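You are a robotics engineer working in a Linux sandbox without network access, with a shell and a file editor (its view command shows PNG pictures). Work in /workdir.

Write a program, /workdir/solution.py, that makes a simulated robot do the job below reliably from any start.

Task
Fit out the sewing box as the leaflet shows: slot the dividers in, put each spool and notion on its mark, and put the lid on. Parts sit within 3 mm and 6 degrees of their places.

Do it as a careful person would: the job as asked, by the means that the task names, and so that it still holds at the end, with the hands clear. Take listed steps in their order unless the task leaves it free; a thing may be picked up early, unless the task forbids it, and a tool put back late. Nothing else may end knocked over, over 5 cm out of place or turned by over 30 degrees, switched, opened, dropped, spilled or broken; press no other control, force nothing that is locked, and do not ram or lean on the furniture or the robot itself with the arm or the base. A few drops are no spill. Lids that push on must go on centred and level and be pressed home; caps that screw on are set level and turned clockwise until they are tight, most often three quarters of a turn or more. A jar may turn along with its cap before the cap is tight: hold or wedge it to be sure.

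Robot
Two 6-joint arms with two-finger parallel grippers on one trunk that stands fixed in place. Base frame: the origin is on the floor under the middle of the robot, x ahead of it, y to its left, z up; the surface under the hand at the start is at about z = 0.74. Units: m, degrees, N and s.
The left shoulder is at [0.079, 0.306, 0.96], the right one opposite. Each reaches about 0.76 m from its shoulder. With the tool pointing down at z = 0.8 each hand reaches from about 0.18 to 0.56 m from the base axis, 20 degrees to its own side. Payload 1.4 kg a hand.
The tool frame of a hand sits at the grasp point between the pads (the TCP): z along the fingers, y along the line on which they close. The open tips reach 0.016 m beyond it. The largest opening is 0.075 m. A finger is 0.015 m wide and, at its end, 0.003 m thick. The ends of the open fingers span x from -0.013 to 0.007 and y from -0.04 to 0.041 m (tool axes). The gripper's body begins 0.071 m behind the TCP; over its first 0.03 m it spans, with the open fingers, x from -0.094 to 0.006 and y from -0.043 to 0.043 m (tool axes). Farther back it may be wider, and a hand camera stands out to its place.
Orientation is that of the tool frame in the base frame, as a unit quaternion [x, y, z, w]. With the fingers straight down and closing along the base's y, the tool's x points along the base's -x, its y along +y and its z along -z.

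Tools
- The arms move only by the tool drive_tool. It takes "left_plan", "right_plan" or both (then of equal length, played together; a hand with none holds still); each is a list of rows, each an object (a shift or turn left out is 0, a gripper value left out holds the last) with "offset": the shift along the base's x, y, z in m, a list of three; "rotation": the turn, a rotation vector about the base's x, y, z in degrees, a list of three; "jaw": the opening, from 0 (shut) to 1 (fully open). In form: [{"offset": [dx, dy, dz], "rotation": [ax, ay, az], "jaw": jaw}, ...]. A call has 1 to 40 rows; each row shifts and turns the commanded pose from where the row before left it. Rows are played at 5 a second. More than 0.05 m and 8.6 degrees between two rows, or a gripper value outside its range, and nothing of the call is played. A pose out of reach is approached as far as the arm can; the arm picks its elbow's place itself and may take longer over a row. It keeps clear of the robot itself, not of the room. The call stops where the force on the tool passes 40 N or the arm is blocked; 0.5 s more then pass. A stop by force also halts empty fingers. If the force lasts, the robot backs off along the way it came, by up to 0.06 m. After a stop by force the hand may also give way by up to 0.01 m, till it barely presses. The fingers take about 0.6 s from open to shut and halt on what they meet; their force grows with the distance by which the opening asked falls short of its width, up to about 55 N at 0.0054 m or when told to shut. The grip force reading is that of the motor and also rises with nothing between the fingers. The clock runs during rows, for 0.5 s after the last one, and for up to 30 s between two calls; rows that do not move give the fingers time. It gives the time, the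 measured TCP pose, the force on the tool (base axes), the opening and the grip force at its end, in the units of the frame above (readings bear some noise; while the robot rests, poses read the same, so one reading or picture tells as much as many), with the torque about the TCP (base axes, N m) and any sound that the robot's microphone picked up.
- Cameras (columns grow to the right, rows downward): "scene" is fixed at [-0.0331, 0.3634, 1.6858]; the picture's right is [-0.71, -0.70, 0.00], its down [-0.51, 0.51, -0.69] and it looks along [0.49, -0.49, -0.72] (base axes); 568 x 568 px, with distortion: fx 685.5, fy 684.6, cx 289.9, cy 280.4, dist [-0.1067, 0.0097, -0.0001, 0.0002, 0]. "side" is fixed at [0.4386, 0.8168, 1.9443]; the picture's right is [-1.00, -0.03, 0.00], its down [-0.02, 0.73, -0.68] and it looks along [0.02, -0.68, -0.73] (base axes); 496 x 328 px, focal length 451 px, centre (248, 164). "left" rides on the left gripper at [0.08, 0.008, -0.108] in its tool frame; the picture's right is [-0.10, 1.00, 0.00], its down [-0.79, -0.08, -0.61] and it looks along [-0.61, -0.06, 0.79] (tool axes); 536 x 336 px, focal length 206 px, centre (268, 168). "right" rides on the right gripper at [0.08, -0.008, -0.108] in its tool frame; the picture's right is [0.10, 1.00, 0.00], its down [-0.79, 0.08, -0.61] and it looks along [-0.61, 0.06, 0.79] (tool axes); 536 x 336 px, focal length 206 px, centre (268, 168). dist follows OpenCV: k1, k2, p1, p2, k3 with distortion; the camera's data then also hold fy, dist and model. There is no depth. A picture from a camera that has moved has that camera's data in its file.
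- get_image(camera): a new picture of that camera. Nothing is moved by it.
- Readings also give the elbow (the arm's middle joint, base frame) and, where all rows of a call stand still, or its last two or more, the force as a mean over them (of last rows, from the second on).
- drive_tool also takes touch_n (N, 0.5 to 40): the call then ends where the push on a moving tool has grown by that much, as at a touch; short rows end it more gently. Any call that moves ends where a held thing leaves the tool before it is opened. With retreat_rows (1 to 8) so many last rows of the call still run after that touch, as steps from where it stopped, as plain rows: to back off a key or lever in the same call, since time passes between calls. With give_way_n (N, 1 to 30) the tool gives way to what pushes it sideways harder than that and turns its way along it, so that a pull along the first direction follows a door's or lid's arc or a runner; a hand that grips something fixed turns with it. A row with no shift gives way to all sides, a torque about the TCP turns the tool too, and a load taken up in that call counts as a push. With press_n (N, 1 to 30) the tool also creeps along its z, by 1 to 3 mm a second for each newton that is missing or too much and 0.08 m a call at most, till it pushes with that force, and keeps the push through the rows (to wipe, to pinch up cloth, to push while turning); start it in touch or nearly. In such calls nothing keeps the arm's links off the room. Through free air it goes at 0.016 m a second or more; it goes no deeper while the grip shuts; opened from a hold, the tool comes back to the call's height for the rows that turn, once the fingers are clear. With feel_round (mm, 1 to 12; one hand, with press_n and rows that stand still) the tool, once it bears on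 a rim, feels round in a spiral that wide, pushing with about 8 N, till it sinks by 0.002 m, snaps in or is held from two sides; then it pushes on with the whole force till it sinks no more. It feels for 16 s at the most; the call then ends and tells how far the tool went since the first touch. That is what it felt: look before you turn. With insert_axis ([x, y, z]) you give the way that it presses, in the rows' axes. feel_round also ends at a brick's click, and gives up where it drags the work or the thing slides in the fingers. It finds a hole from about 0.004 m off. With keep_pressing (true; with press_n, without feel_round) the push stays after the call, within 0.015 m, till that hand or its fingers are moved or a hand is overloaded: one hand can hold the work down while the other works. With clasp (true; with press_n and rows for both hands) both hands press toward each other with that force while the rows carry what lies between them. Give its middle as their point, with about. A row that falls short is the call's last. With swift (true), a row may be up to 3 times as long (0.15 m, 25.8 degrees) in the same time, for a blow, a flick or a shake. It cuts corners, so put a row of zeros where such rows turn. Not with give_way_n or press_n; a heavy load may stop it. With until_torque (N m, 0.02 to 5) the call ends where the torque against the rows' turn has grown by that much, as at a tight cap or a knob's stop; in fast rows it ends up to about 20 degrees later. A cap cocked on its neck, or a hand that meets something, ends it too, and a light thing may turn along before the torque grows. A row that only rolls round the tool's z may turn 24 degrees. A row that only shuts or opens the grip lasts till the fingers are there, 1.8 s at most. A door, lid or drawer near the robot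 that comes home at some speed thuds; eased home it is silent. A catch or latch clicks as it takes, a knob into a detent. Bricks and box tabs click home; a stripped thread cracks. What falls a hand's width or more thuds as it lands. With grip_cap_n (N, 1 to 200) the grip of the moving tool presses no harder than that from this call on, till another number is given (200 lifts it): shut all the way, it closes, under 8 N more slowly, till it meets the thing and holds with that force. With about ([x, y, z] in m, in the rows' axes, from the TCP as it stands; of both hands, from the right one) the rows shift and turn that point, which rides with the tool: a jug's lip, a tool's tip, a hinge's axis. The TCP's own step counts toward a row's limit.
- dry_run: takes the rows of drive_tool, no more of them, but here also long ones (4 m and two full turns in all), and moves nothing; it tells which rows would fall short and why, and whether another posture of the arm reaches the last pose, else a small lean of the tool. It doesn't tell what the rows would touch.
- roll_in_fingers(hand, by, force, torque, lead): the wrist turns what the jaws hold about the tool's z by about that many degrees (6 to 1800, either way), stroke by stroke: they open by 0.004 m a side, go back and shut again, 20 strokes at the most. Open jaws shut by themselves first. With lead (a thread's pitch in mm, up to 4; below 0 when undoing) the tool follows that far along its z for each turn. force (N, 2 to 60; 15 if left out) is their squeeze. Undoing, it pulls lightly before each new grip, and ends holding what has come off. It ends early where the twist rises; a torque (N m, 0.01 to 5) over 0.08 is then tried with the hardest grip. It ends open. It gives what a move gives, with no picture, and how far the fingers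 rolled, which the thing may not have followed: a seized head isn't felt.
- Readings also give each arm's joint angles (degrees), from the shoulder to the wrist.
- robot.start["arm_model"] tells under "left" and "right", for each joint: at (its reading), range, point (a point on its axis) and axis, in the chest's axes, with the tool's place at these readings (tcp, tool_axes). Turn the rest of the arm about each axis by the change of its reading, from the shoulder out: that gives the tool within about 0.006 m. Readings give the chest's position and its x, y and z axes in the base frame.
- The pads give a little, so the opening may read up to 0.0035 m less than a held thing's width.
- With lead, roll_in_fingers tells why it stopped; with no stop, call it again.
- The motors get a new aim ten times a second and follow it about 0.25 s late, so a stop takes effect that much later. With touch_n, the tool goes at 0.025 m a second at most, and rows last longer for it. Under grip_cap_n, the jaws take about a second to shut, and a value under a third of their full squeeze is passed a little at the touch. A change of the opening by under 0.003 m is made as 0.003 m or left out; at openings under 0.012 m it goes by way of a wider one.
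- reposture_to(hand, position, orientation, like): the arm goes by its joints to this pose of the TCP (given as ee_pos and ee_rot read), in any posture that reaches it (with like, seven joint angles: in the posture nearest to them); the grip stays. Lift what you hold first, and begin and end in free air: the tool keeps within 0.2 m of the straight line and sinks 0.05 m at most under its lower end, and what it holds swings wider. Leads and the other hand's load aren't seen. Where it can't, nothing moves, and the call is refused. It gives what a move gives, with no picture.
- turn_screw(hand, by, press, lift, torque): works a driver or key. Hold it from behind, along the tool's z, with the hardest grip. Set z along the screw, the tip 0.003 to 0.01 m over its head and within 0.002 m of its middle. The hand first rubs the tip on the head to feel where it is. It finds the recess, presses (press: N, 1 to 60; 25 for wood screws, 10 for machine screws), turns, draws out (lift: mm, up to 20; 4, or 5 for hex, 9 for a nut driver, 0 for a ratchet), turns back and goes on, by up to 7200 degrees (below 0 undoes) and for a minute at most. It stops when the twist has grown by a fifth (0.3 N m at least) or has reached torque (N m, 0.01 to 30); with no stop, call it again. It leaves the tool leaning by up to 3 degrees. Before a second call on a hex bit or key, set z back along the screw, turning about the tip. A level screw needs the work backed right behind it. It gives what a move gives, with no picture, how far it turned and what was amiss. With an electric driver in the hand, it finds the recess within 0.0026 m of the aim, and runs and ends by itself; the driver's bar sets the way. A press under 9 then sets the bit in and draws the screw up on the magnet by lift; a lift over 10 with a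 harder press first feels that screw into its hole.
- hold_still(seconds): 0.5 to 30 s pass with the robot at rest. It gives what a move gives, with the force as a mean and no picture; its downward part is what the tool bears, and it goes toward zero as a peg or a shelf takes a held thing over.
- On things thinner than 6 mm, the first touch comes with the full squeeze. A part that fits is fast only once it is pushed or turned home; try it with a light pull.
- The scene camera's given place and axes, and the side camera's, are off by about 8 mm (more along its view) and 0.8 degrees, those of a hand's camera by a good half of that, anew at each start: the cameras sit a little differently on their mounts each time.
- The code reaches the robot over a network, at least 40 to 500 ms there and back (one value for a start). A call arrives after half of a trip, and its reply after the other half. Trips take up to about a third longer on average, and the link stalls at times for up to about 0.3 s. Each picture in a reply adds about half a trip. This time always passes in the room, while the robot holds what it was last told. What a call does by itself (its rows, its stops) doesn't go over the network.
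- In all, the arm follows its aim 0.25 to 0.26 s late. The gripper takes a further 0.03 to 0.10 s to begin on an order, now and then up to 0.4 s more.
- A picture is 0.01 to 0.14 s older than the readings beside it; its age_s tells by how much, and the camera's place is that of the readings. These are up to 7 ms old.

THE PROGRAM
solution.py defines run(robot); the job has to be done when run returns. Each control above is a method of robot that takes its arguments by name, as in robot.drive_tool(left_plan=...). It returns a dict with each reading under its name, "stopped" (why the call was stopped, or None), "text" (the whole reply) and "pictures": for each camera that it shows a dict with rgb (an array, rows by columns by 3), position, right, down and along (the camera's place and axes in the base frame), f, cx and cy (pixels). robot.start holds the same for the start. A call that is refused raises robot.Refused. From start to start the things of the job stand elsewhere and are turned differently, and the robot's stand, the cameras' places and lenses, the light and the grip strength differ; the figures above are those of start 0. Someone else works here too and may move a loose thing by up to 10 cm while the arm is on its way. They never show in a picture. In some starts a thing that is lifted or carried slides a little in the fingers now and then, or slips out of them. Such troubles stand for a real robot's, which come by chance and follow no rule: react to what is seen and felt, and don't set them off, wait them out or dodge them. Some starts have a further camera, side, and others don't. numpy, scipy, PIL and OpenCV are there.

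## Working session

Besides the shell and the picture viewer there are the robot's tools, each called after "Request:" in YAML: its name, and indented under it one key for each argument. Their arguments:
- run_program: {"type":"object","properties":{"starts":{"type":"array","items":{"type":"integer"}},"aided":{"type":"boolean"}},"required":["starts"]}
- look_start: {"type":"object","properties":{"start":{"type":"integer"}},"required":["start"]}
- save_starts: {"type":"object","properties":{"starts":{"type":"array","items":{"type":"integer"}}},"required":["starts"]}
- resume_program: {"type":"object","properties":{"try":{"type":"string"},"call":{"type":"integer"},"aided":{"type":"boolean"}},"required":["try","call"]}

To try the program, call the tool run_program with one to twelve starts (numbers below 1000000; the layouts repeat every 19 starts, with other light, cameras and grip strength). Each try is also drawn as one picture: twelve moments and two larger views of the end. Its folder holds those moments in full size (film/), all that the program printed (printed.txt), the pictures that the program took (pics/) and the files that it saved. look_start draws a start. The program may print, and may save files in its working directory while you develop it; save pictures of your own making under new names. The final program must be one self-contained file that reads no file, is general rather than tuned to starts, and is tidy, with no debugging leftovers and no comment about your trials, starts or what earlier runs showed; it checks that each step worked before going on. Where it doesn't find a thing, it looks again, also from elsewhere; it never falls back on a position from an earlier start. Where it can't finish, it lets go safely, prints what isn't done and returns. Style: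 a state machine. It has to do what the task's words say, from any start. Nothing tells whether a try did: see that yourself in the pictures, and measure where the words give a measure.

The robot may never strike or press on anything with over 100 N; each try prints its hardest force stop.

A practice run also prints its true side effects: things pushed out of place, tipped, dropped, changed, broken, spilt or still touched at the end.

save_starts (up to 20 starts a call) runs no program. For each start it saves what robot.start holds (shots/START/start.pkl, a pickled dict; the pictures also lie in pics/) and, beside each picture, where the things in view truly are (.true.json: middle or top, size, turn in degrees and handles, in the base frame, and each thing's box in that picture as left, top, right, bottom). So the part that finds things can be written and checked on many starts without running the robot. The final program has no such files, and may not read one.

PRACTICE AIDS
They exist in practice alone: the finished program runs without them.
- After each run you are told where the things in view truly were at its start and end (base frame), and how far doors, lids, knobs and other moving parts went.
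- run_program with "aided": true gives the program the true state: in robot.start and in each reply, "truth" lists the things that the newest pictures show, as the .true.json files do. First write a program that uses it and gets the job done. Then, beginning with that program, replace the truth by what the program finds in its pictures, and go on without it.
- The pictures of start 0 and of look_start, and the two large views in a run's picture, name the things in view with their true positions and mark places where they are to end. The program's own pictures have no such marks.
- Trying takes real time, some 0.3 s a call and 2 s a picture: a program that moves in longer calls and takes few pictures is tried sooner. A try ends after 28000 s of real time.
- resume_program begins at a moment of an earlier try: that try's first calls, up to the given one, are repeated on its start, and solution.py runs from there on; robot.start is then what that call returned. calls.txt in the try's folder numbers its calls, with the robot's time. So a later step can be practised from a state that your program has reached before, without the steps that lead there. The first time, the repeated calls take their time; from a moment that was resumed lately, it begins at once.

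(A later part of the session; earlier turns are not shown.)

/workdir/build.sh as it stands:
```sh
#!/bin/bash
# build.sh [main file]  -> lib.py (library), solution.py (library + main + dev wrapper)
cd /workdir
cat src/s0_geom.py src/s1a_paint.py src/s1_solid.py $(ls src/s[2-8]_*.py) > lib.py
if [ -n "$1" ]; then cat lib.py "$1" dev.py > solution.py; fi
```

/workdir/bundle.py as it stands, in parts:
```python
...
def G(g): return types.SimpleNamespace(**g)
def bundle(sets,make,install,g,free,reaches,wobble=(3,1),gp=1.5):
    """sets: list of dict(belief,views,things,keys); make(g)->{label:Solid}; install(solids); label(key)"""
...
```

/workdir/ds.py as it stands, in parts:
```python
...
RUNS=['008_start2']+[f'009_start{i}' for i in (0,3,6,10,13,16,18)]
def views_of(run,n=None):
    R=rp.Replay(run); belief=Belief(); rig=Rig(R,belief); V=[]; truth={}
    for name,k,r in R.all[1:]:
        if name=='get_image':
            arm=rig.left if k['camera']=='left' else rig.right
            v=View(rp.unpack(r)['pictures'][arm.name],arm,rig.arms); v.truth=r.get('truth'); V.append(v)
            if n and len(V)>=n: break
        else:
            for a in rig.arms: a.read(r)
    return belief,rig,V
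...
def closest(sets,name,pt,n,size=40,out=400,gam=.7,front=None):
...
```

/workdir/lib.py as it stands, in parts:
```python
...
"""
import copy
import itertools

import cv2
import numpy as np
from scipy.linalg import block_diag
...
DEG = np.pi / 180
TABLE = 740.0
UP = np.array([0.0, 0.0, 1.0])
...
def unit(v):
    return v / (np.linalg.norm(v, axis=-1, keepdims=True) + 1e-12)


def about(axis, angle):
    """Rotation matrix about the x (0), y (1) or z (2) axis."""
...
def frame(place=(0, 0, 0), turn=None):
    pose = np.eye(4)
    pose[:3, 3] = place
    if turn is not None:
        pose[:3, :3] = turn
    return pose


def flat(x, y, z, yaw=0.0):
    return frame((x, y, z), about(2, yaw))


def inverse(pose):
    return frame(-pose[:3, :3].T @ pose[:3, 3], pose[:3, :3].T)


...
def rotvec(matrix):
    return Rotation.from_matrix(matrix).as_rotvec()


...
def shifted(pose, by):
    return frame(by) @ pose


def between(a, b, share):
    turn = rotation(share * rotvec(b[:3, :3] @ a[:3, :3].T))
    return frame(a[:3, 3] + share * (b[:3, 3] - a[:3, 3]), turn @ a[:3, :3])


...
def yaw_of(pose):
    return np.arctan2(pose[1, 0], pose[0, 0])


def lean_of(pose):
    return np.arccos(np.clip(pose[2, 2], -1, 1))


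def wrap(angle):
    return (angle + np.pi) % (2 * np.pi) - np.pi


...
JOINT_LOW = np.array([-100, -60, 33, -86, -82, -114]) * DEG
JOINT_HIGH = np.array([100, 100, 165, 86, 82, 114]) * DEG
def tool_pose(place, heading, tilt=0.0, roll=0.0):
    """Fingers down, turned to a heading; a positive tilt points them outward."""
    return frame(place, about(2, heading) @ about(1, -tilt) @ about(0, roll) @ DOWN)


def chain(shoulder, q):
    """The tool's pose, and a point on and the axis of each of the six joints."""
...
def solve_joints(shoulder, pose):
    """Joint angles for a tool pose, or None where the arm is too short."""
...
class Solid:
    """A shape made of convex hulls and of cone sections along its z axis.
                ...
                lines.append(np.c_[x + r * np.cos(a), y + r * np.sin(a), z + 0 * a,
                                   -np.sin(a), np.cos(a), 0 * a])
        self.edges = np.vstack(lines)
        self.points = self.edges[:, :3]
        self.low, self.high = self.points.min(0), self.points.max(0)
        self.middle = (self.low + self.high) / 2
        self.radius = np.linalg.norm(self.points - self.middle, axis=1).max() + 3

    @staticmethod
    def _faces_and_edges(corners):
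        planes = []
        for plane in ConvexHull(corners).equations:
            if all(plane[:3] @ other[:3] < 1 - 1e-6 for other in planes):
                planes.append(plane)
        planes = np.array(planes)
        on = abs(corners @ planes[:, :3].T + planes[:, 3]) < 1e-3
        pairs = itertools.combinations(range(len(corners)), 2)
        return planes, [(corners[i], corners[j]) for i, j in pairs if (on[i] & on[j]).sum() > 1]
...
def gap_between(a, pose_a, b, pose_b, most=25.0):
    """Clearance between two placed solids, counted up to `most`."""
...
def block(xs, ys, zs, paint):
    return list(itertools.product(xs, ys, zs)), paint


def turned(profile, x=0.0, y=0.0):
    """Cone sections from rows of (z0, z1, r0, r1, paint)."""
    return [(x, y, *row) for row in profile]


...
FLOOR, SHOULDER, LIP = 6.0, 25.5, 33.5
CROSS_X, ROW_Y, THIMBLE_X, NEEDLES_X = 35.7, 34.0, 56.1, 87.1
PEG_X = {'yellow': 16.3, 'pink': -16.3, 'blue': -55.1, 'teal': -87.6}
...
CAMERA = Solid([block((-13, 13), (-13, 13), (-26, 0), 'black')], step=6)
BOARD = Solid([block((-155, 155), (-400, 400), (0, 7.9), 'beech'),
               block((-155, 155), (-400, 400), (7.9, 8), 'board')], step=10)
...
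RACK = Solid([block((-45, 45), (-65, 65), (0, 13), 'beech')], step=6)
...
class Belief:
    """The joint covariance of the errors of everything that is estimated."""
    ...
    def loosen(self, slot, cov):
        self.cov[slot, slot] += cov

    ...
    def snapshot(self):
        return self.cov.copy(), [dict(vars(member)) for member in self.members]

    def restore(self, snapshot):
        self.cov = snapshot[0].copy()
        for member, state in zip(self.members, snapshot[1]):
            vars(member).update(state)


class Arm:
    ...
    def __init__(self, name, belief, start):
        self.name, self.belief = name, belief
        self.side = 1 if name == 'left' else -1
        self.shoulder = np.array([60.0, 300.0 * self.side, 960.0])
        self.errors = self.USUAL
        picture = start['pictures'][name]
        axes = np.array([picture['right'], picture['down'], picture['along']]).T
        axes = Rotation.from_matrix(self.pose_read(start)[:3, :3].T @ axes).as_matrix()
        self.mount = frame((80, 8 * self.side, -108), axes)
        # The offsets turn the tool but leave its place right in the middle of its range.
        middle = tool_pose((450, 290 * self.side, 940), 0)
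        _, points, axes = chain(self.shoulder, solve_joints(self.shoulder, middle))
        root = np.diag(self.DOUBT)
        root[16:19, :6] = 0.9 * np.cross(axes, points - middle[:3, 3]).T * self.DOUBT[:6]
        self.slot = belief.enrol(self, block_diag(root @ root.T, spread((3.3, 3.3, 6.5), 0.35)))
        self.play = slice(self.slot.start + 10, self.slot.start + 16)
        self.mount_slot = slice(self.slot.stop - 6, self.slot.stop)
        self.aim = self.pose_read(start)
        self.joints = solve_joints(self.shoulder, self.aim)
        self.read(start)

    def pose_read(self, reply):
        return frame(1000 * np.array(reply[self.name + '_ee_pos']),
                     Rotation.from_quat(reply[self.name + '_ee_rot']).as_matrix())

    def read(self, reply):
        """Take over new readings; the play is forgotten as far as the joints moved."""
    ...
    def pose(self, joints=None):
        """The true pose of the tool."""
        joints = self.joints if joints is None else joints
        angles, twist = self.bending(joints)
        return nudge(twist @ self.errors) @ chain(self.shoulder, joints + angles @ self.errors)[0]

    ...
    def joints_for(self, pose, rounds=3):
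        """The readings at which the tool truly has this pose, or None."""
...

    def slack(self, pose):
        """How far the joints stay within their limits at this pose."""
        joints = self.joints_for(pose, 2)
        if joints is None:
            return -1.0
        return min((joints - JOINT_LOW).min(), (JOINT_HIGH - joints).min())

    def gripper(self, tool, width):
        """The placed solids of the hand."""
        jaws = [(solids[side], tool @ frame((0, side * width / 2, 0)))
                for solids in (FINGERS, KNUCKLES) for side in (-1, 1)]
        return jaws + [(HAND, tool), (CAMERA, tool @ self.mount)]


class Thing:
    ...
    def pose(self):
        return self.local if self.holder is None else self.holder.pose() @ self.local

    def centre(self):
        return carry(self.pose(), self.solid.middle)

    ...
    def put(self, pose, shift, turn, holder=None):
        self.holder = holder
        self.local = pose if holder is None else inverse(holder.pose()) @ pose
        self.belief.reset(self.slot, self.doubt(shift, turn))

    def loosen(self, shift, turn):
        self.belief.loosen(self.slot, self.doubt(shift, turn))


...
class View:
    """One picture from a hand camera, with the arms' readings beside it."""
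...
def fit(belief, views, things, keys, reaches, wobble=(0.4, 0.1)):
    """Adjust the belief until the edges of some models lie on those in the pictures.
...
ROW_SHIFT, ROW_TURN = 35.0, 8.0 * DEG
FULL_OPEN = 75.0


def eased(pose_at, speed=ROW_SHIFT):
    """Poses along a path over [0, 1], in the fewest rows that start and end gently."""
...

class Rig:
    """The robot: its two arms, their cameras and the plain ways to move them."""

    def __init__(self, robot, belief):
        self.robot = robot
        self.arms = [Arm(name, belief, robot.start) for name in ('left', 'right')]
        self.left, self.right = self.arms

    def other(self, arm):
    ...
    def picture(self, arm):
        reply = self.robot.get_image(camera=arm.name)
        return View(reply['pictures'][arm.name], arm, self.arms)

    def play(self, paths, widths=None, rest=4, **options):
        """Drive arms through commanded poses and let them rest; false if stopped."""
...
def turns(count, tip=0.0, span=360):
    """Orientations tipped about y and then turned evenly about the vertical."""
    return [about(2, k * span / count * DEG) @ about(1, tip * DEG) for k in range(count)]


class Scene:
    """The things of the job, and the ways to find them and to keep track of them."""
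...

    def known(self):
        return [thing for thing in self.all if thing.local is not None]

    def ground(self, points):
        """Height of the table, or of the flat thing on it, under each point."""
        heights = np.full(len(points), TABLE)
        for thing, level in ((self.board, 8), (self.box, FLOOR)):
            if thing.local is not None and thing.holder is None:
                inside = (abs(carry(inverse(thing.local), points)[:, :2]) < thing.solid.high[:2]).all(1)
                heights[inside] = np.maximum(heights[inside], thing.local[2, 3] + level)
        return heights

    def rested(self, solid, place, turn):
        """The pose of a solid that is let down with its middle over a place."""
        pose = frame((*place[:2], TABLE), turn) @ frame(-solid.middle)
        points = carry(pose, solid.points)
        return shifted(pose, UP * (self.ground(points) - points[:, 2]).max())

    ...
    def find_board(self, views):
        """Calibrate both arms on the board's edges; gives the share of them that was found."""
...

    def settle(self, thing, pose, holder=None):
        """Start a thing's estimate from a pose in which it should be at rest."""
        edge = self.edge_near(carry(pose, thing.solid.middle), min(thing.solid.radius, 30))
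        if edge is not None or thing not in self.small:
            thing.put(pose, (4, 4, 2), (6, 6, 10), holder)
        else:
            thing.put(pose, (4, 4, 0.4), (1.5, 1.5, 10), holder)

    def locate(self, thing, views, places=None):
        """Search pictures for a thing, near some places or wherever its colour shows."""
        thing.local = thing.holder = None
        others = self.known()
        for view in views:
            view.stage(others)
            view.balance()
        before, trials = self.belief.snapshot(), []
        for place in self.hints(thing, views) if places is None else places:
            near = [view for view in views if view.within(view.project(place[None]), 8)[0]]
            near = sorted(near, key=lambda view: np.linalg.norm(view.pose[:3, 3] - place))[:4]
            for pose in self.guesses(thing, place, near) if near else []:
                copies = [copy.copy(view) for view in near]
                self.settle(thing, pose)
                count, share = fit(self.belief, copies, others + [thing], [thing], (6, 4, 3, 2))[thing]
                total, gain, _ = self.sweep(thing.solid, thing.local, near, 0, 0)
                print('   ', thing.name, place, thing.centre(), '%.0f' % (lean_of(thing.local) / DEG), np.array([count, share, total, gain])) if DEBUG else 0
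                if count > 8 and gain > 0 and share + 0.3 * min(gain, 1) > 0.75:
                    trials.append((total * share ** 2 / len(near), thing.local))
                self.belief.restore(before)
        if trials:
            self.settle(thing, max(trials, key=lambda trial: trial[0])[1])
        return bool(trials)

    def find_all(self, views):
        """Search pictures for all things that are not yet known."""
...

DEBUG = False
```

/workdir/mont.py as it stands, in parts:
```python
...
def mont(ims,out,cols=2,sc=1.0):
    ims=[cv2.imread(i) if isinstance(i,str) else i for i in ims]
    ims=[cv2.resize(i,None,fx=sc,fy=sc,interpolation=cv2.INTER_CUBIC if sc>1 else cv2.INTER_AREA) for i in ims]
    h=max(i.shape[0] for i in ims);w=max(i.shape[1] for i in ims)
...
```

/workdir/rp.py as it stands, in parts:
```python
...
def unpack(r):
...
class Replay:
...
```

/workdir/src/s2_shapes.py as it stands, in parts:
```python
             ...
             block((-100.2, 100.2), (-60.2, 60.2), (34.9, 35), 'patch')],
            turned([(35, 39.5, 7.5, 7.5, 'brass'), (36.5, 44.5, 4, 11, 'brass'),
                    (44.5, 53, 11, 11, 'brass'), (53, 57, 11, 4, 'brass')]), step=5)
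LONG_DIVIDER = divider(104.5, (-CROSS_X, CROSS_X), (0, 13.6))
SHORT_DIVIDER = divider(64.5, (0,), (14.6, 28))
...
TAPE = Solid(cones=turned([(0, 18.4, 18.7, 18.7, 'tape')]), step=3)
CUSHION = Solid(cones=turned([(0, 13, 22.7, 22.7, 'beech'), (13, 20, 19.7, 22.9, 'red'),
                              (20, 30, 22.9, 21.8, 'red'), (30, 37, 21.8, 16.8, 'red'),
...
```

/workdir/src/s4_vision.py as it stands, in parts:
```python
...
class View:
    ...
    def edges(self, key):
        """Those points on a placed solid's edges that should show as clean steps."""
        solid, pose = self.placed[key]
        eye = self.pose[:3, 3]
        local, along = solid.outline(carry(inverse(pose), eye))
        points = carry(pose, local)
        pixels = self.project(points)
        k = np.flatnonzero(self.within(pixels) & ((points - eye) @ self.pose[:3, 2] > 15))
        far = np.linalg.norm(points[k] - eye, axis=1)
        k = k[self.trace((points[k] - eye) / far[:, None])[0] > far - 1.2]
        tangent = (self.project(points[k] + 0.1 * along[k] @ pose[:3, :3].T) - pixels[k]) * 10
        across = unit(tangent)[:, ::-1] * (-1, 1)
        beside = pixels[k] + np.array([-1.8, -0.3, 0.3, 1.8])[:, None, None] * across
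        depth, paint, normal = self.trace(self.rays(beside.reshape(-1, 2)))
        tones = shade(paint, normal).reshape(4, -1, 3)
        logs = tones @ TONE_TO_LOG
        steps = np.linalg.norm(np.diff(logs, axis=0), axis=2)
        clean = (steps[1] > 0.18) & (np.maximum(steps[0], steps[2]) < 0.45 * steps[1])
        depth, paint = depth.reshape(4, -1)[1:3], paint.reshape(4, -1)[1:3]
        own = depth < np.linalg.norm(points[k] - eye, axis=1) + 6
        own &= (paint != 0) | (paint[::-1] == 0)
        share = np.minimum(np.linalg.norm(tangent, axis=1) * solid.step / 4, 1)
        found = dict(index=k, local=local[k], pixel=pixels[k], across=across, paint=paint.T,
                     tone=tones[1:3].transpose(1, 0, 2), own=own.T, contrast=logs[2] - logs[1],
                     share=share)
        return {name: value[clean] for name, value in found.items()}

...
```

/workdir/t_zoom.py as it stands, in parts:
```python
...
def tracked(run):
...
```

View /workdir/v/a.png

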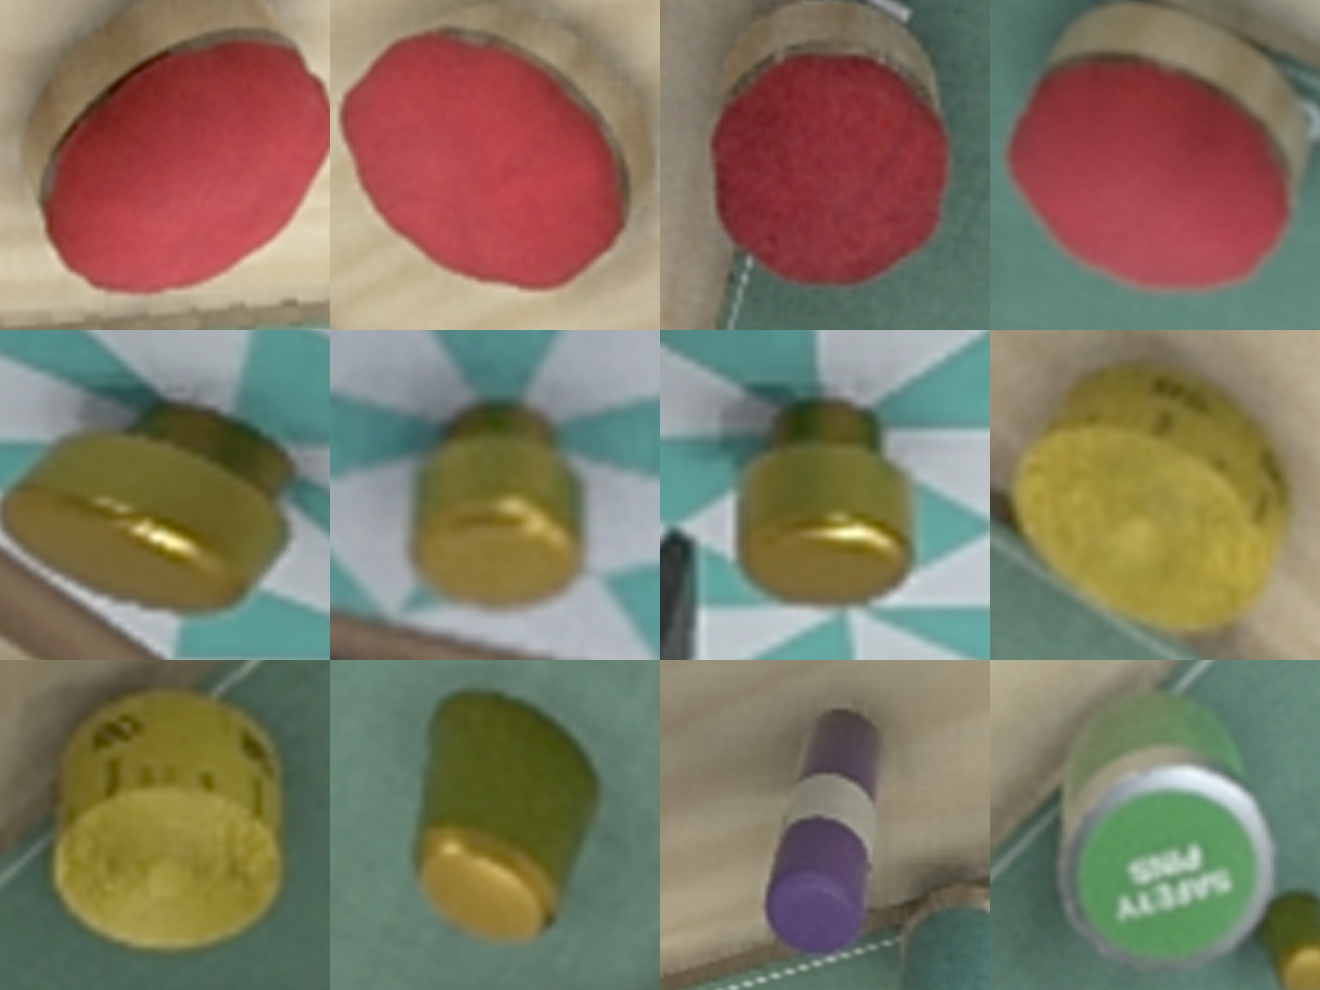

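```bash
cd /workdir && export OMP_NUM_THREADS=1 OPENBLAS_NUM_THREADS=1 && cat > f_small.py <<'E'
from bundle import *
from t_zoom import tracked
def make(g):
    g=G(g)
    return dict(lid=Solid([block((-113,113),(-73,73),(0,34.9),'walnut'),block((-100.2,100.2),(-60.2,60.2),(34.9,35),'patch')],turned([(35,g.k1,g.ks,g.ks,'brass'),(g.k1,g.k2,g.kr,g.kr,'brass')]),step=5),
      cushion=Solid(cones=turned([(0,g.c1,g.cr1,g.cr1,'beech'),(g.c1,22,g.cr2,g.cr3,'red'),(22,28,g.cr3,g.cr4,'red'),(28,34,g.cr4,g.cr5,'red'),(34,39,g.cr5,g.cr6,'red'),(39,42,g.cr6,4,'red')]),step=3))
g=dict(k1=45,ks=7.5,kr=11,k2=57,c1=15,cr1=23.3,cr2=20,cr3=22.5,cr4=22.3,cr5=19.5,cr6=13)
sets=[tracked(r) for r in RUNS]
for d in sets:
    for v in d['views']: v.w0=v.wobble.copy()
    d['cov']=d['belief'].cov.copy()
    for t in d['things']:
        if t.name=='cushion': t.local=t.true.copy()
    d['keys']=[t for t in d['things'] if t.name!='long' and t.name!='short']
def install(sol):
    for d in sets:
        for t in d['things']: t.solid=sol.get(t.name,t.solid)
g=bundle(sets,make,install,g,list(g),(4,3,2,2),wobble=(.6,.15))
ims=closest(sets,'cushion',(0,0,22),6,70,330)+closest(sets,'lid',(0,0,46),2,44,330); mont(ims,'v/a.png',4)
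E
time python f_small.py
```

```text
median 0.361 n 51086 k1=44.88(0.18) ks=7.75(0.08) kr=11.71(0.06) k2=55.71(0.08) c1=15.87(0.12) cr1=23.41(0.05) cr2=21.01(0.10) cr3=22.94(0.03) cr4=22.81(0.03) cr5=20.49(0.03) cr6=15.87(0.04)
real	2m36.779s
user	2m29.041s
sys	0m6.341s
```

View /workdir/v/a.png

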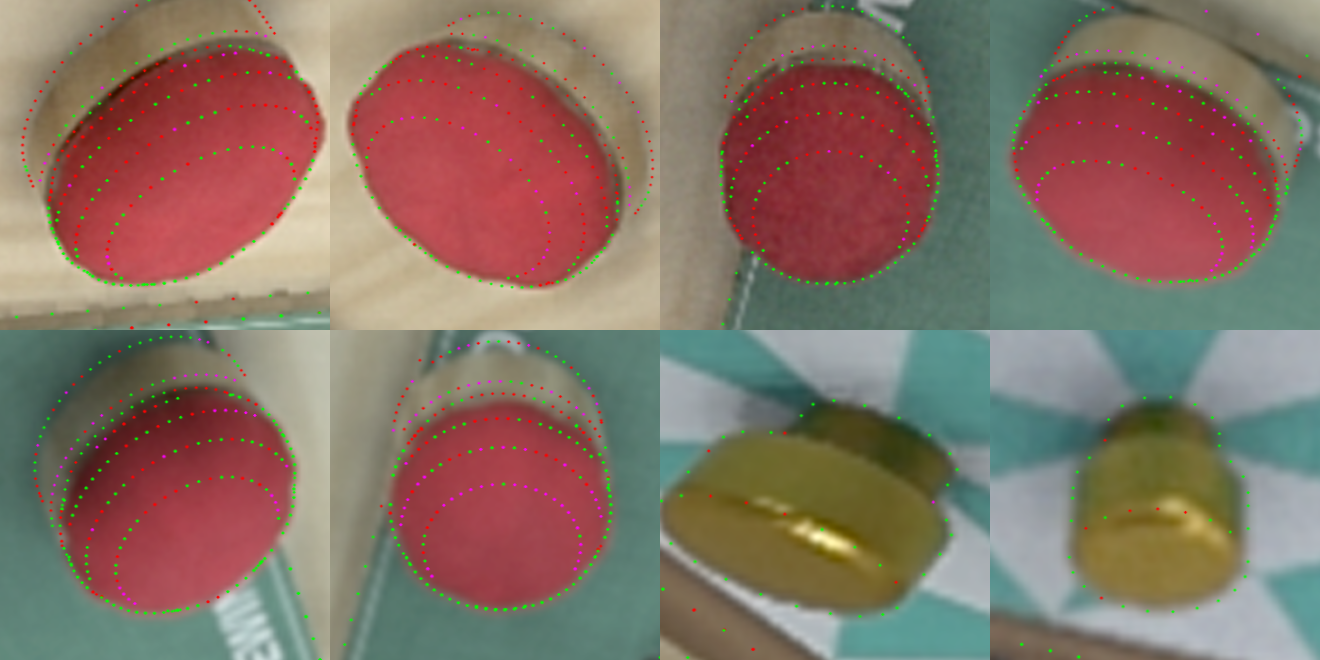

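```bash
cd /workdir && export OMP_NUM_THREADS=1 OPENBLAS_NUM_THREADS=1 && python - <<'E'
s=open('src/s4_vision.py').read()
s=s.replace("""        depth, paint = depth.reshape(4, -1)[1:3], paint.reshape(4, -1)[1:3]
""","""        depth, paint = depth.reshape(4, -1)[1:3], paint.reshape(4, -1)[1:3]
        clean &= (paint[0] != paint[1]) | (normal.reshape(4, -1, 3)[1:3].prod(0).sum(1) < 0.6)
""")
open('src/s4_vision.py','w').write(s)
s=open('src/s2_shapes.py').read()
a=s.index("            turned([(35, 39.5"); b=s.index("LONG_DIVIDER =")
s=s[:a]+"            turned([(35, 45, 7.7, 7.7, 'brass'), (45, 56, 11.7, 11.7, 'brass')]), step=5)\n"+s[b:]
open('src/s2_shapes.py','w').write(s)
s=open('f_small.py').read()
s=s.replace("c1=15,cr1=23.3,cr2=20,","c1=19,cr1=22.5,cr2=20.5,").replace("(g.c1,22,g.cr2,g.cr3,'red'),(22,28,","(g.c1,24,g.cr2,g.cr3,'red'),(24,28,")
s=s.replace("    d['cov']=d['belief'].cov.copy()\n","    d['cov']=d['belief'].cov.copy(); c=[t for t in d['things'] if t.name=='cushion']; d['views']=[v for v in d['views'] if c and c[0] in v.matched and np.linalg.norm(v.pose[:3,3]-c[0].centre())<300]\n")
s=s.replace("def install","sets=[d for d in sets if d['views']]\ndef install").replace("list(g),(4,3,2,2)","list(g)[4:],(4,3,3,2,2)").replace("+closest(sets,'lid',(0,0,46),2,44,330)","").replace(",6,70,330)",",4,70,330)")
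open('f_small.py','w').write(s)
E
./build.sh; time python f_small.py
```

```text
median 0.303 n 7310 c1=17.54(0.27) cr1=22.38(0.06) cr2=21.31(0.16) cr3=23.24(0.04) cr4=22.85(0.04) cr5=20.70(0.04) cr6=16.35(0.06)
real	1m44.473s
user	1m39.383s
sys	0m4.495s
```

View /workdir/v/a.png

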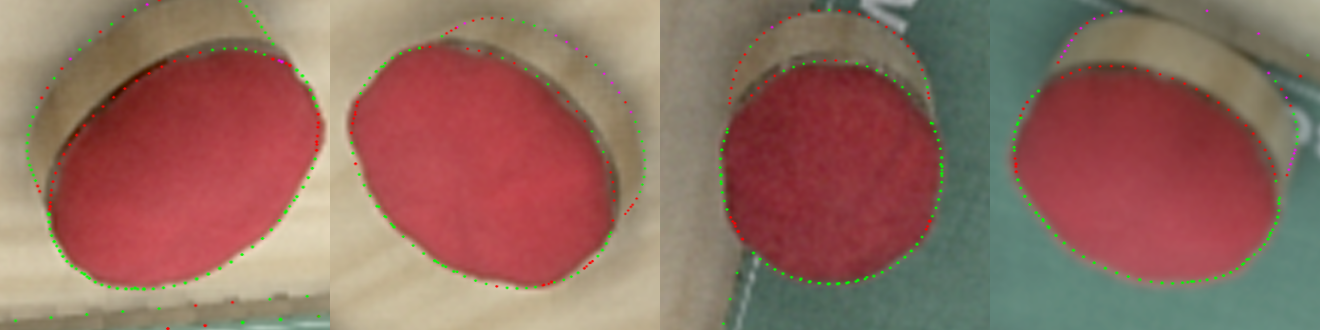

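```bash
cd /workdir && export OMP_NUM_THREADS=1 OPENBLAS_NUM_THREADS=1 && python - <<'E'
s=open('src/s2_shapes.py').read()
a=s.index("CUSHION =")
s=s[:a]+"""CUSHION = Solid(cones=turned([(0, 17.5, 22.4, 22.4, 'beech'), (17.5, 24, 21.3, 23.2, 'red'),
                              (24, 28, 23.2, 22.8, 'red'), (28, 34, 22.8, 20.7, 'red'),
                              (34, 39, 20.7, 16.3, 'red'), (39, 42, 16.3, 4, 'red')]), step=3)


"""
open('src/s2_shapes.py','w').write(s)
E
cat > x_dith.py <<'E'
def run(robot):
    belief=Belief(); rig=Rig(robot,belief); arm=rig.left; rng=np.random.default_rng(0)
    rd=lambda:arm.pose_read(rig.reply)
    def err(T): P=rd(); return np.r_[P[:3,3]-T[:3,3],rotvec(P[:3,:3]@T[:3,:3].T)/DEG]
    for mode in ('plain','dither.5','dither1','dither.5/2','plain.7'):
        E=[]
        for trial in range(5):
            T=tool_pose(np.array([310,30,850.])+rng.uniform(-30,30,3),(-90+rng.uniform(-10,10))*DEG,25*DEG); qt=solve_joints(arm.shoulder,T)
            rig.play({arm:eased(lambda s,a=solve_joints(arm.shoulder,arm.aim):chain(arm.shoulder,a+s*(qt-a))[0])},rest=4); e=[err(T)]
            for k in range(5):
                qa=solve_joints(arm.shoulder,arm.aim); q=solve_joints(arm.shoulder,rd())
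                if mode.startswith('plain'): path=[qa+(qt-q)*(.7 if '.7' in mode else 1)]
                else:
                    A=(1 if mode=='dither1' else .5)*DEG; qa=qa+(qt-q)*(k>0)*.8; path=[qa+A*f for f in (1,-.85,.7,-.55,.4,-.25,.12,0) for _ in range(2 if '/2' in mode else 1)]
                rig.play({arm:[chain(arm.shoulder,x)[0] for x in path]},rest=3); e.append(err(T))
            E.append(e)
        E=np.array(E); print(mode); print(np.sqrt((E**2).mean(0)))
    for step in (1.,3.):
        T=arm.aim.copy(); P=rd(); e=[]
        for k in range(6):
            rig.play({arm:[shifted(arm.aim,(0,0,-step*j)) for j in range(1,4)]},rest=2); e.append(err(shifted(P,arm.aim[:3,3]-T[:3,3])))
        print('descent',step); print(np.array(e))
E
./build.sh x_dith.py
```

```text
(no output)
```

Request:
run_program:
  starts: [3]

```text
start 3: the program ran to its end; ended at 407 s after 162 calls; force stops 0; side effects: none; picture: runs/011_start3/film.png
truly, at the start (base frame, m): sewing box middle [0.638, -0.228, 0.766], turned -90.0 degrees; long divider middle [0.638, -0.04, 0.766], turned 0.0 degrees; short divider middle [0.638, 0.002, 0.766], turned 0.0 degrees; short divider middle [0.638, 0.044, 0.766], turned 0.0 degrees; teal wooden spool middle [0.465, -0.265, 0.77], turned 31.0 degrees; blue wooden spool middle [0.386, -0.237, 0.762], turned 41.0 degrees; pink wooden spool middle [0.416, 0.159, 0.754], turned 92.0 degrees; yellow wooden spool middle [0.407, 0.099, 0.754], turned -86.0 degrees; brass thimble middle [0.384, -0.328, 0.752], turned -94.0 degrees; needle case middle [0.388, -0.293, 0.763], turned 162.0 degrees; red pincushion middle [0.453, -0.068, 0.769], turned 127.0 degrees; rolled measuring tape middle [0.427, -0.463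, 0.754], turned -22.0 degrees; safety pin tin middle [0.474, -0.386, 0.769], turned 89.0 degrees; sewing box lid middle [0.651, -0.607, 0.776], turned 135.0 degrees; caddy middle [0.51, 0.556, 0.771], turned -90.0 degrees
truly, at the end (base frame, m): sewing box middle [0.638, -0.228, 0.766], turned -90.0 degrees; long divider middle [0.638, -0.04, 0.766], turned 0.0 degrees; short divider middle [0.638, 0.002, 0.766], turned 0.0 degrees; short divider middle [0.638, 0.044, 0.766], turned 0.0 degrees; teal wooden spool middle [0.465, -0.265, 0.77], turned 31.0 degrees; blue wooden spool middle [0.386, -0.237, 0.762], turned 41.0 degrees; pink wooden spool middle [0.416, 0.159, 0.754], turned 92.0 degrees; yellow wooden spool middle [0.407, 0.099, 0.754], turned -86.0 degrees; brass thimble middle [0.384, -0.328, 0.752], turned -94.0 degrees; needle case middle [0.388, -0.293, 0.763], turned 162.0 degrees; red pincushion middle [0.453, -0.068, 0.769], turned 127.0 degrees; rolled measuring tape middle [0.427, -0.463, 0.754], turned -22.0 degrees; safety pin tin middle [0.474, -0.386, 0.769], turned 89.0 degrees; sewing box lid middle [0.651, -0.607, 0.776], turned 135.0 degrees; divider holder middle [0.638, 0.002, 0.754], turned -90.0 degrees; green project board middle [0.598, -0.228, 0.744], turned -90.0 degrees
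plain
[[0.73 0.81 2.12 0.2  0.17 0.19]
 [0.43 0.74 0.66 0.24 0.1  0.11]
 [0.58 0.2  0.67 0.2  0.18 0.08]
 [0.39 0.85 1.09 0.19 0.14 0.09]
 [0.26 0.29 1.03 0.14 0.21 0.22]
 [0.6  0.41 0.44 0.18 0.27 0.15]]
dither.5
[[0.94 0.3  1.14 0.19 0.2  0.13]
 [0.58 1.11 0.98 0.2  0.15 0.14]
 [0.42 0.31 0.95 0.19 0.13 0.09]
 [0.51 0.38 0.51 0.12 0.11 0.12]
 [0.54 0.4  0.73 0.1  0.1  0.08]
 [0.48 0.32 0.63 0.08 0.12 0.1 ]]
dither1
[[0.76 1.12 1.31 0.24 0.16 0.29]
 [0.87 0.54 0.93 0.23 0.17 0.11]
 [0.55 0.77 1.2  0.16 0.19 0.09]
 [0.52 0.7  1.75 0.11 0.22 0.14]
 [0.76 1.05 1.59 0.1  0.21 0.11]
 [0.92 1.11 0.95 0.19 0.16 0.07]]
dither.5/2
[[1.09 1.14 1.48 0.3  0.26 0.19]
 [0.54 0.73 0.46 0.21 0.13 0.14]
 [0.58 0.59 0.58 0.14 0.14 0.1 ]
 [0.9  0.28 0.6  0.09 0.11 0.11]
 [0.59 0.44 0.56 0.13 0.22 0.25]
 [0.76 0.51 1.31 0.14 0.13 0.17]]
plain.7
[[1.13 1.25 0.84 0.27 0.18 0.17]
 [0.35 0.66 0.71 0.21 0.15 0.14]
 [0.5  0.38 0.61 0.21 0.14 0.17]
 [0.74 0.46 0.41 0.14 0.15 0.19]
 [0.25 0.55 0.98 0.12 0.16 0.1 ]
 [0.26 0.65 0.55 0.1  0.26 0.12]]
descent 1.0
[[-0.1   0.3   1.3  -0.07 -0.08  0.02]
 [ 1.3   0.    3.   -0.15 -0.17  0.03]
 [ 1.2  -0.1   2.9  -0.15 -0.17  0.03]
 [ 0.8  -0.8   2.5  -0.23 -0.09  0.01]
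 [ 0.9  -0.7   2.1  -0.23 -0.09  0.01]
 [ 1.2  -0.3   1.8  -0.15 -0.17  0.03]]
descent 3.0
[[-0.4   0.1   1.3   0.02  0.02  0.07]
 [-0.2   0.3   1.5   0.02  0.02  0.07]
 [ 0.   -0.6   0.9   0.    0.    0.  ]
 [ 0.4  -0.7   0.2   0.    0.    0.  ]
 [ 0.4  -1.2   0.4   0.    0.    0.  ]
 [ 0.1  -0.9   0.4   0.    0.    0.  ]]
```

```bash
cd /workdir && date && export OMP_NUM_THREADS=1 OPENBLAS_NUM_THREADS=1 && python - <<'E'
s=open('src/s0_geom.py').read()
s=s.replace("import copy\nimport itertools\n","import copy\nimport enum\nimport itertools\nfrom collections import Counter, namedtuple\n")
s=s.replace("def between(","def raised(pose, height):\n    return shifted(pose, UP * height)\n\n\ndef between(")
open('src/s0_geom.py','w').write(s)

s=open('src/s3_model.py').read()
s=s.replace("        self.aim = self.pose_read(start)\n","        self.home = tool_pose((280, 380 * self.side, 950), 0, 8 * DEG)\n        self.held = None\n        self.aim = self.pose_read(start)\n")
a=s.index("    def slack"); b=s.index("    def gripper")
s=s[:a]+'''    def strain(self, pose):
        """How awkward a pose is: 0 for an easy one, infinite beyond the joints' limits."""
        joints = self.joints_for(pose, 2) if pose[1, 3] * self.side > -200 else None
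        if joints is None:
            return np.inf
        slack = min((joints - JOINT_LOW).min(), (JOINT_HIGH - joints).min())
        if slack < 2 * DEG:
            return np.inf
        return 1.5 * max(0, 1 - slack / (20 * DEG)) ** 2 + 0.12 * joints[4:] @ joints[4:]

'''+s[b:]
open('src/s3_model.py','w').write(s)

s=open('src/s5_robot.py').read()
s=s.replace("FULL_OPEN = 75.0\n","FULL_OPEN = 75.0\nCLEAR_HEIGHT = TABLE + 75\n")
s=s.replace("class Rig:",'''def lifted(tool, load=None):
    """The pose straight above, at which the hand and a load (points) clear everything."""
    points = HAND_CORNERS if load is None else np.vstack([HAND_CORNERS, load])
    return raised(tool, max(0, CLEAR_HEIGHT - carry(tool, points)[:, 2].min()))


class Rig:''')
a=s.index("    @staticmethod\n    def sweep")
s=s[:a]+'''    def travel(self, goals, widths=None, speed=ROW_SHIFT):
        """Take arms up, over everything and down to true poses."""
        paths = {arm: self.route(arm, pose, speed) for arm, pose in goals.items()}
        return None not in paths.values() and self.play(paths, widths)

    @staticmethod
    def route(arm, pose, speed):
        load = None if arm.held is None else carry(arm.held.local, arm.held.solid.points)
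        here = arm.pose()
        ends = [arm.joints_for(p) for p in (lifted(here, load), lifted(pose, load), pose)]
        if any(joints is None for joints in ends[1:]):
            return None
        first, last, goal = ends
        first = arm.joints if first is None else first

        def over(share):
            joints = first + share * (last - first)
            true = arm.pose(joints)
            return raised(chain(arm.shoulder, joints)[0], lifted(true, load)[2, 3] - true[2, 3])

        goal = chain(arm.shoulder, goal)[0]
        return (eased(lambda s: between(arm.aim, over(0), s), speed / 1.5) + eased(over, speed)
                + eased(lambda s: between(over(1), goal, s), speed / 1.5))

    def steer(self, arm, pose, speed=12.0):
        """Move straight to a true pose nearby, keeping the lead that the command has."""
        joints = arm.joints_for(pose)
        if joints is None:
            return False
        now, goal = (chain(arm.shoulder, q)[0] for q in (arm.joints, joints))
        start = arm.aim
        end = frame(start[:3, 3] + goal[:3, 3] - now[:3, 3],
                    goal[:3, :3] @ now[:3, :3].T @ start[:3, :3])
        return self.play({arm: eased(lambda s: between(start, end, s), speed)}, rest=3)

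    def relax(self, arm):
        """Stop pressing: bring the command back to where the tool is."""
        start, end = arm.aim, chain(arm.shoulder, arm.joints)[0]
        return self.play({arm: eased(lambda s: between(start, end, s), 12)}, rest=1)

    def jaws(self, arm, width, force=200):
        return self.play({arm: []}, {arm: width}, rest=4 if width else 6, grip_cap_n=force)

    def go_home(self, arm):
        if np.linalg.norm(arm.pose()[:3, 3] - arm.home[:3, 3]) > 40:
            self.travel({arm: arm.home})


'''
open('src/s5_robot.py','w').write(s)

s=open('src/s2_shapes.py').read()
s=s.replace("BOARD = Solid(","""HAND_CORNERS = np.array([(x, y, z) for side in (-1, 1) for x, y, z in (
    (7, 40 * side, 16), (-7, 40 * side, 16), (-94, 48 * side, -71), (70, 24 * side, -94),
    (100, 24 * side, -112))])
TRUNK = Solid([block((-150, 110), (-200, 200), (TABLE, 1300), 'black')], step=40)
BOX_SPACE = Solid([block((-113, 113), (-73, 73), (0, 36), 'walnut')], step=8)
BOARD = Solid(""")
open('src/s2_shapes.py','w').write(s)

s=open('src/s6_scene.py').read()
a=s.index("    def known(self)"); b=s.index("    def ground")
s=s[:a]+'''    def known(self):
        return [thing for thing in self.all if thing.local is not None
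                and (not isinstance(thing.holder, Thing) or thing.holder.local is not None)]

'''+s[b:]
a=s.index("    def settle"); b=s.index("    def locate")
s=s[:a]+'''    def settle(self, thing, pose):
        """Start a thing's estimate from a pose in which it should be at rest."""
        points = carry(pose, thing.solid.points)
        heights = self.ground(np.vstack([points + (x, y, 0) for x in (-4, 4) for y in (-4, 4)]))
        if thing in self.small and np.ptp(heights) > 2:
            thing.put(pose, (4, 4, 2), (6, 6, 10))
        elif thing in self.small:
            thing.put(pose, (4, 4, 0.4), (1, 1, 10))
        else:
            thing.put(pose, (4, 4, 1), (1.5, 1.5, 5))

'''+s[b:]
s=s.replace("DEBUG = False\n","").replace(" if DEBUG else 0","  # DEV").replace("print('   ', thing.name, place","LOG.fine('   ', thing.name, place")
s=s.rstrip()+'''

    def look(self, arms, focus=()):
        """Take pictures and update what they show; things in focus that have gone are sought."""
        views = [self.rig.picture(arm) for arm in arms]
        known, before = self.known(), self.belief.snapshot()
        quality = fit(self.belief, views, known, known + self.fingers, (8, 5, 3, 2))
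        gone = [thing for thing in known[1:] if quality[thing][0] > 10
                and quality[thing][1] < (0.42 if thing in focus else 0.2)]
        LOG('     look', [(t.name, int(quality[t][0]), round(float(quality[t][1]), 2)) for t in known if t in gone or t in focus])  # DEV
        if gone:
            self.belief.restore(before)
            for view in views:
                view.wobble = np.zeros(6)
            still = [thing for thing in known if thing not in gone]
            fit(self.belief, views, still, still + self.fingers, (8, 5, 3, 2))
            for thing in gone:
                if not self.follow(thing, views) and (thing in focus or thing.holder is None):
                    self.relocate(thing, views)
        return views

    def follow(self, thing, views):
        """Try whether a thing has only shifted a little."""
        before = self.belief.snapshot()
        for reaches in ((10, 7, 5, 3, 2), (20, 14, 10, 7, 5, 3, 2)):
            thing.loosen(6, 6)
            count, share = fit(self.belief, [copy.copy(view) for view in views], self.known(),
                               [thing], reaches)[thing]
            LOG('     follow', thing.name, int(count), round(share, 2))  # DEV
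            if count > 10 and share > 0.55:
                return True
            self.belief.restore(before)
        return False

    def relocate(self, thing, views):
        """Seek a thing that is not where it was; one in a hand or the rack keeps its pose."""
        if not isinstance(thing.holder, Arm) and thing is not self.rack and self.locate(thing, views):
            fit(self.belief, views, self.known(), [thing], (4, 3, 2))


'''
open('src/s6_scene.py','w').write(s)
E
cat > src/s7_plan.py <<'E'
# ---------------------------------------------------------------- planning

# A way to hold a thing: the tool's pose in its frame, the width between the pads, a cost.
Grip = namedtuple('Grip', 'pose width cost')
# A thing's place in the box, how far above it the thing begins to enter, how
# exactly (x, y) it must then be lined up, and the grip force it can take.
Seat = namedtuple('Seat', 'pose mouth tolerance force')
# One move of a thing: `goals` are poses with costs, in the box's frame for a final move.
Move = namedtuple('Move', 'thing arm grip opening goals final')


def grips_at(place, heading, width, tilts, depths=(6,), cost=0.0):
    """Grips round a point of a thing, which lies `depths` beyond the TCP."""
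    return [Grip(tool_pose(place, heading * DEG, tilt * DEG) @ frame((0, 0, -depth)), width,
                 cost + (min(abs(tilt - 8), abs(abs(tilt) - 90)) / 45) ** 2 + (depth - 6) / 12)
            for tilt in tilts for depth in depths]


def spins(count):
    return [frame(turn=turn) for turn in turns(count)]


class Planner:
    """Chooses which hand moves a thing, with which grip, and where to."""

    def __init__(self, scene):
        self.scene, self.arms = scene, scene.rig.arms
        self.station = None
        long, first, second = scene.dividers
        self.seats = {
            long: Seat(flat(0, 0, FLOOR), 27.5, (1.0, 0.45), 200),
            first: Seat(flat(-CROSS_X, 0, FLOOR, np.pi / 2), 27.5, (1.0, 0.45), 200),
            second: Seat(flat(CROSS_X, 0, FLOOR, np.pi / 2), 27.5, (1.0, 0.45), 200),
            **{thing: Seat(flat(PEG_X[colour], ROW_Y, FLOOR), 30, (0.8, 0.8), 25)
               for colour, thing in scene.spools.items()},
            scene.needles: Seat(flat(NEEDLES_X, ROW_Y, FLOOR), 19.5, (0.6, 0.6), 20),
            scene.thimble: Seat(flat(THIMBLE_X, ROW_Y, FLOOR), 20, (1.0, 1.0), 15),
            scene.tin: Seat(flat(71.3, -33.5, FLOOR), 28, (1.5, 1.5), 20),
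            scene.tape: Seat(flat(0, -33.5, FLOOR), 28, (1.5, 1.5), 20),
            scene.cushion: Seat(flat(-71.3, -33.5, FLOOR), 28, (1.5, 1.5), 15),
            scene.lid: Seat(flat(0, 0, SHOULDER), LIP - SHOULDER, (0.5, 0.5), 200)}
        # Height and diameter at which the round things are held.
        self.waists = {**dict.fromkeys(scene.spools.values(), (37, 28.8)),
                       scene.needles: (38, 16.4), scene.thimble: (14.5, 16), scene.tin: (35, 39),
                       scene.tape: (14, 37.4), scene.cushion: (23, 46)}

    # -- grips and poses

    def grips(self, thing):
        """The ways to hold a thing that stands, up to its symmetry."""
        scene, tilts = self.scene, (8, 18, 28, 36, 44)
        if thing is scene.box:
            walls = [((109 * s, y, 23), 90 * t, abs(y) / 60 + 0.3)
                     for s in (-1, 1) for t in (-1, 1) for y in (-40, -28, 28, 40)]
            walls += [((x, 69 * s, 23), 90 + 90 * t, abs(x) / 60)
                      for s in (-1, 1) for t in (-1, 1) for x in (-65, 0, 65)]
            return [grip for place, heading, cost in walls
                    for grip in grips_at(place, heading, 8, tilts, cost=cost)]
        if thing is scene.lid:
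            return [grip for heading in range(0, 180, 15)
                    for grip in grips_at((0, 0, 49), heading, 23.4, (0, *tilts))]
        if thing in scene.dividers:
            return [grip for x in (-55, -42, -34, -26, -15, 0, 26, 34) if abs(x) < thing.solid.high[0] - 15
                    for grip in grips_at((x, 0, 24), 0, 4, tilts, cost=(x / 60) ** 2)]
        height, width = self.waists[thing]
        return grips_at((0, 0, height), 0, width, (0, 10, 20, 30, 40), (6, 10))

    def symmetries(self, thing):
        return spins(24 if thing in self.scene.small else 1 if thing is self.scene.box else 2)

    def reversible(self, thing):
        return thing is self.scene.tape or thing in self.scene.spools.values()

    def sources(self, thing):
        """The poses that the thing may be taken to have, in its own frame."""
        if thing not in self.scene.small:
            return self.symmetries(thing)
        ends = [np.eye(4)] + [frame((0, 0, thing.solid.high[2]), about(0, np.pi))] * self.reversible(thing)
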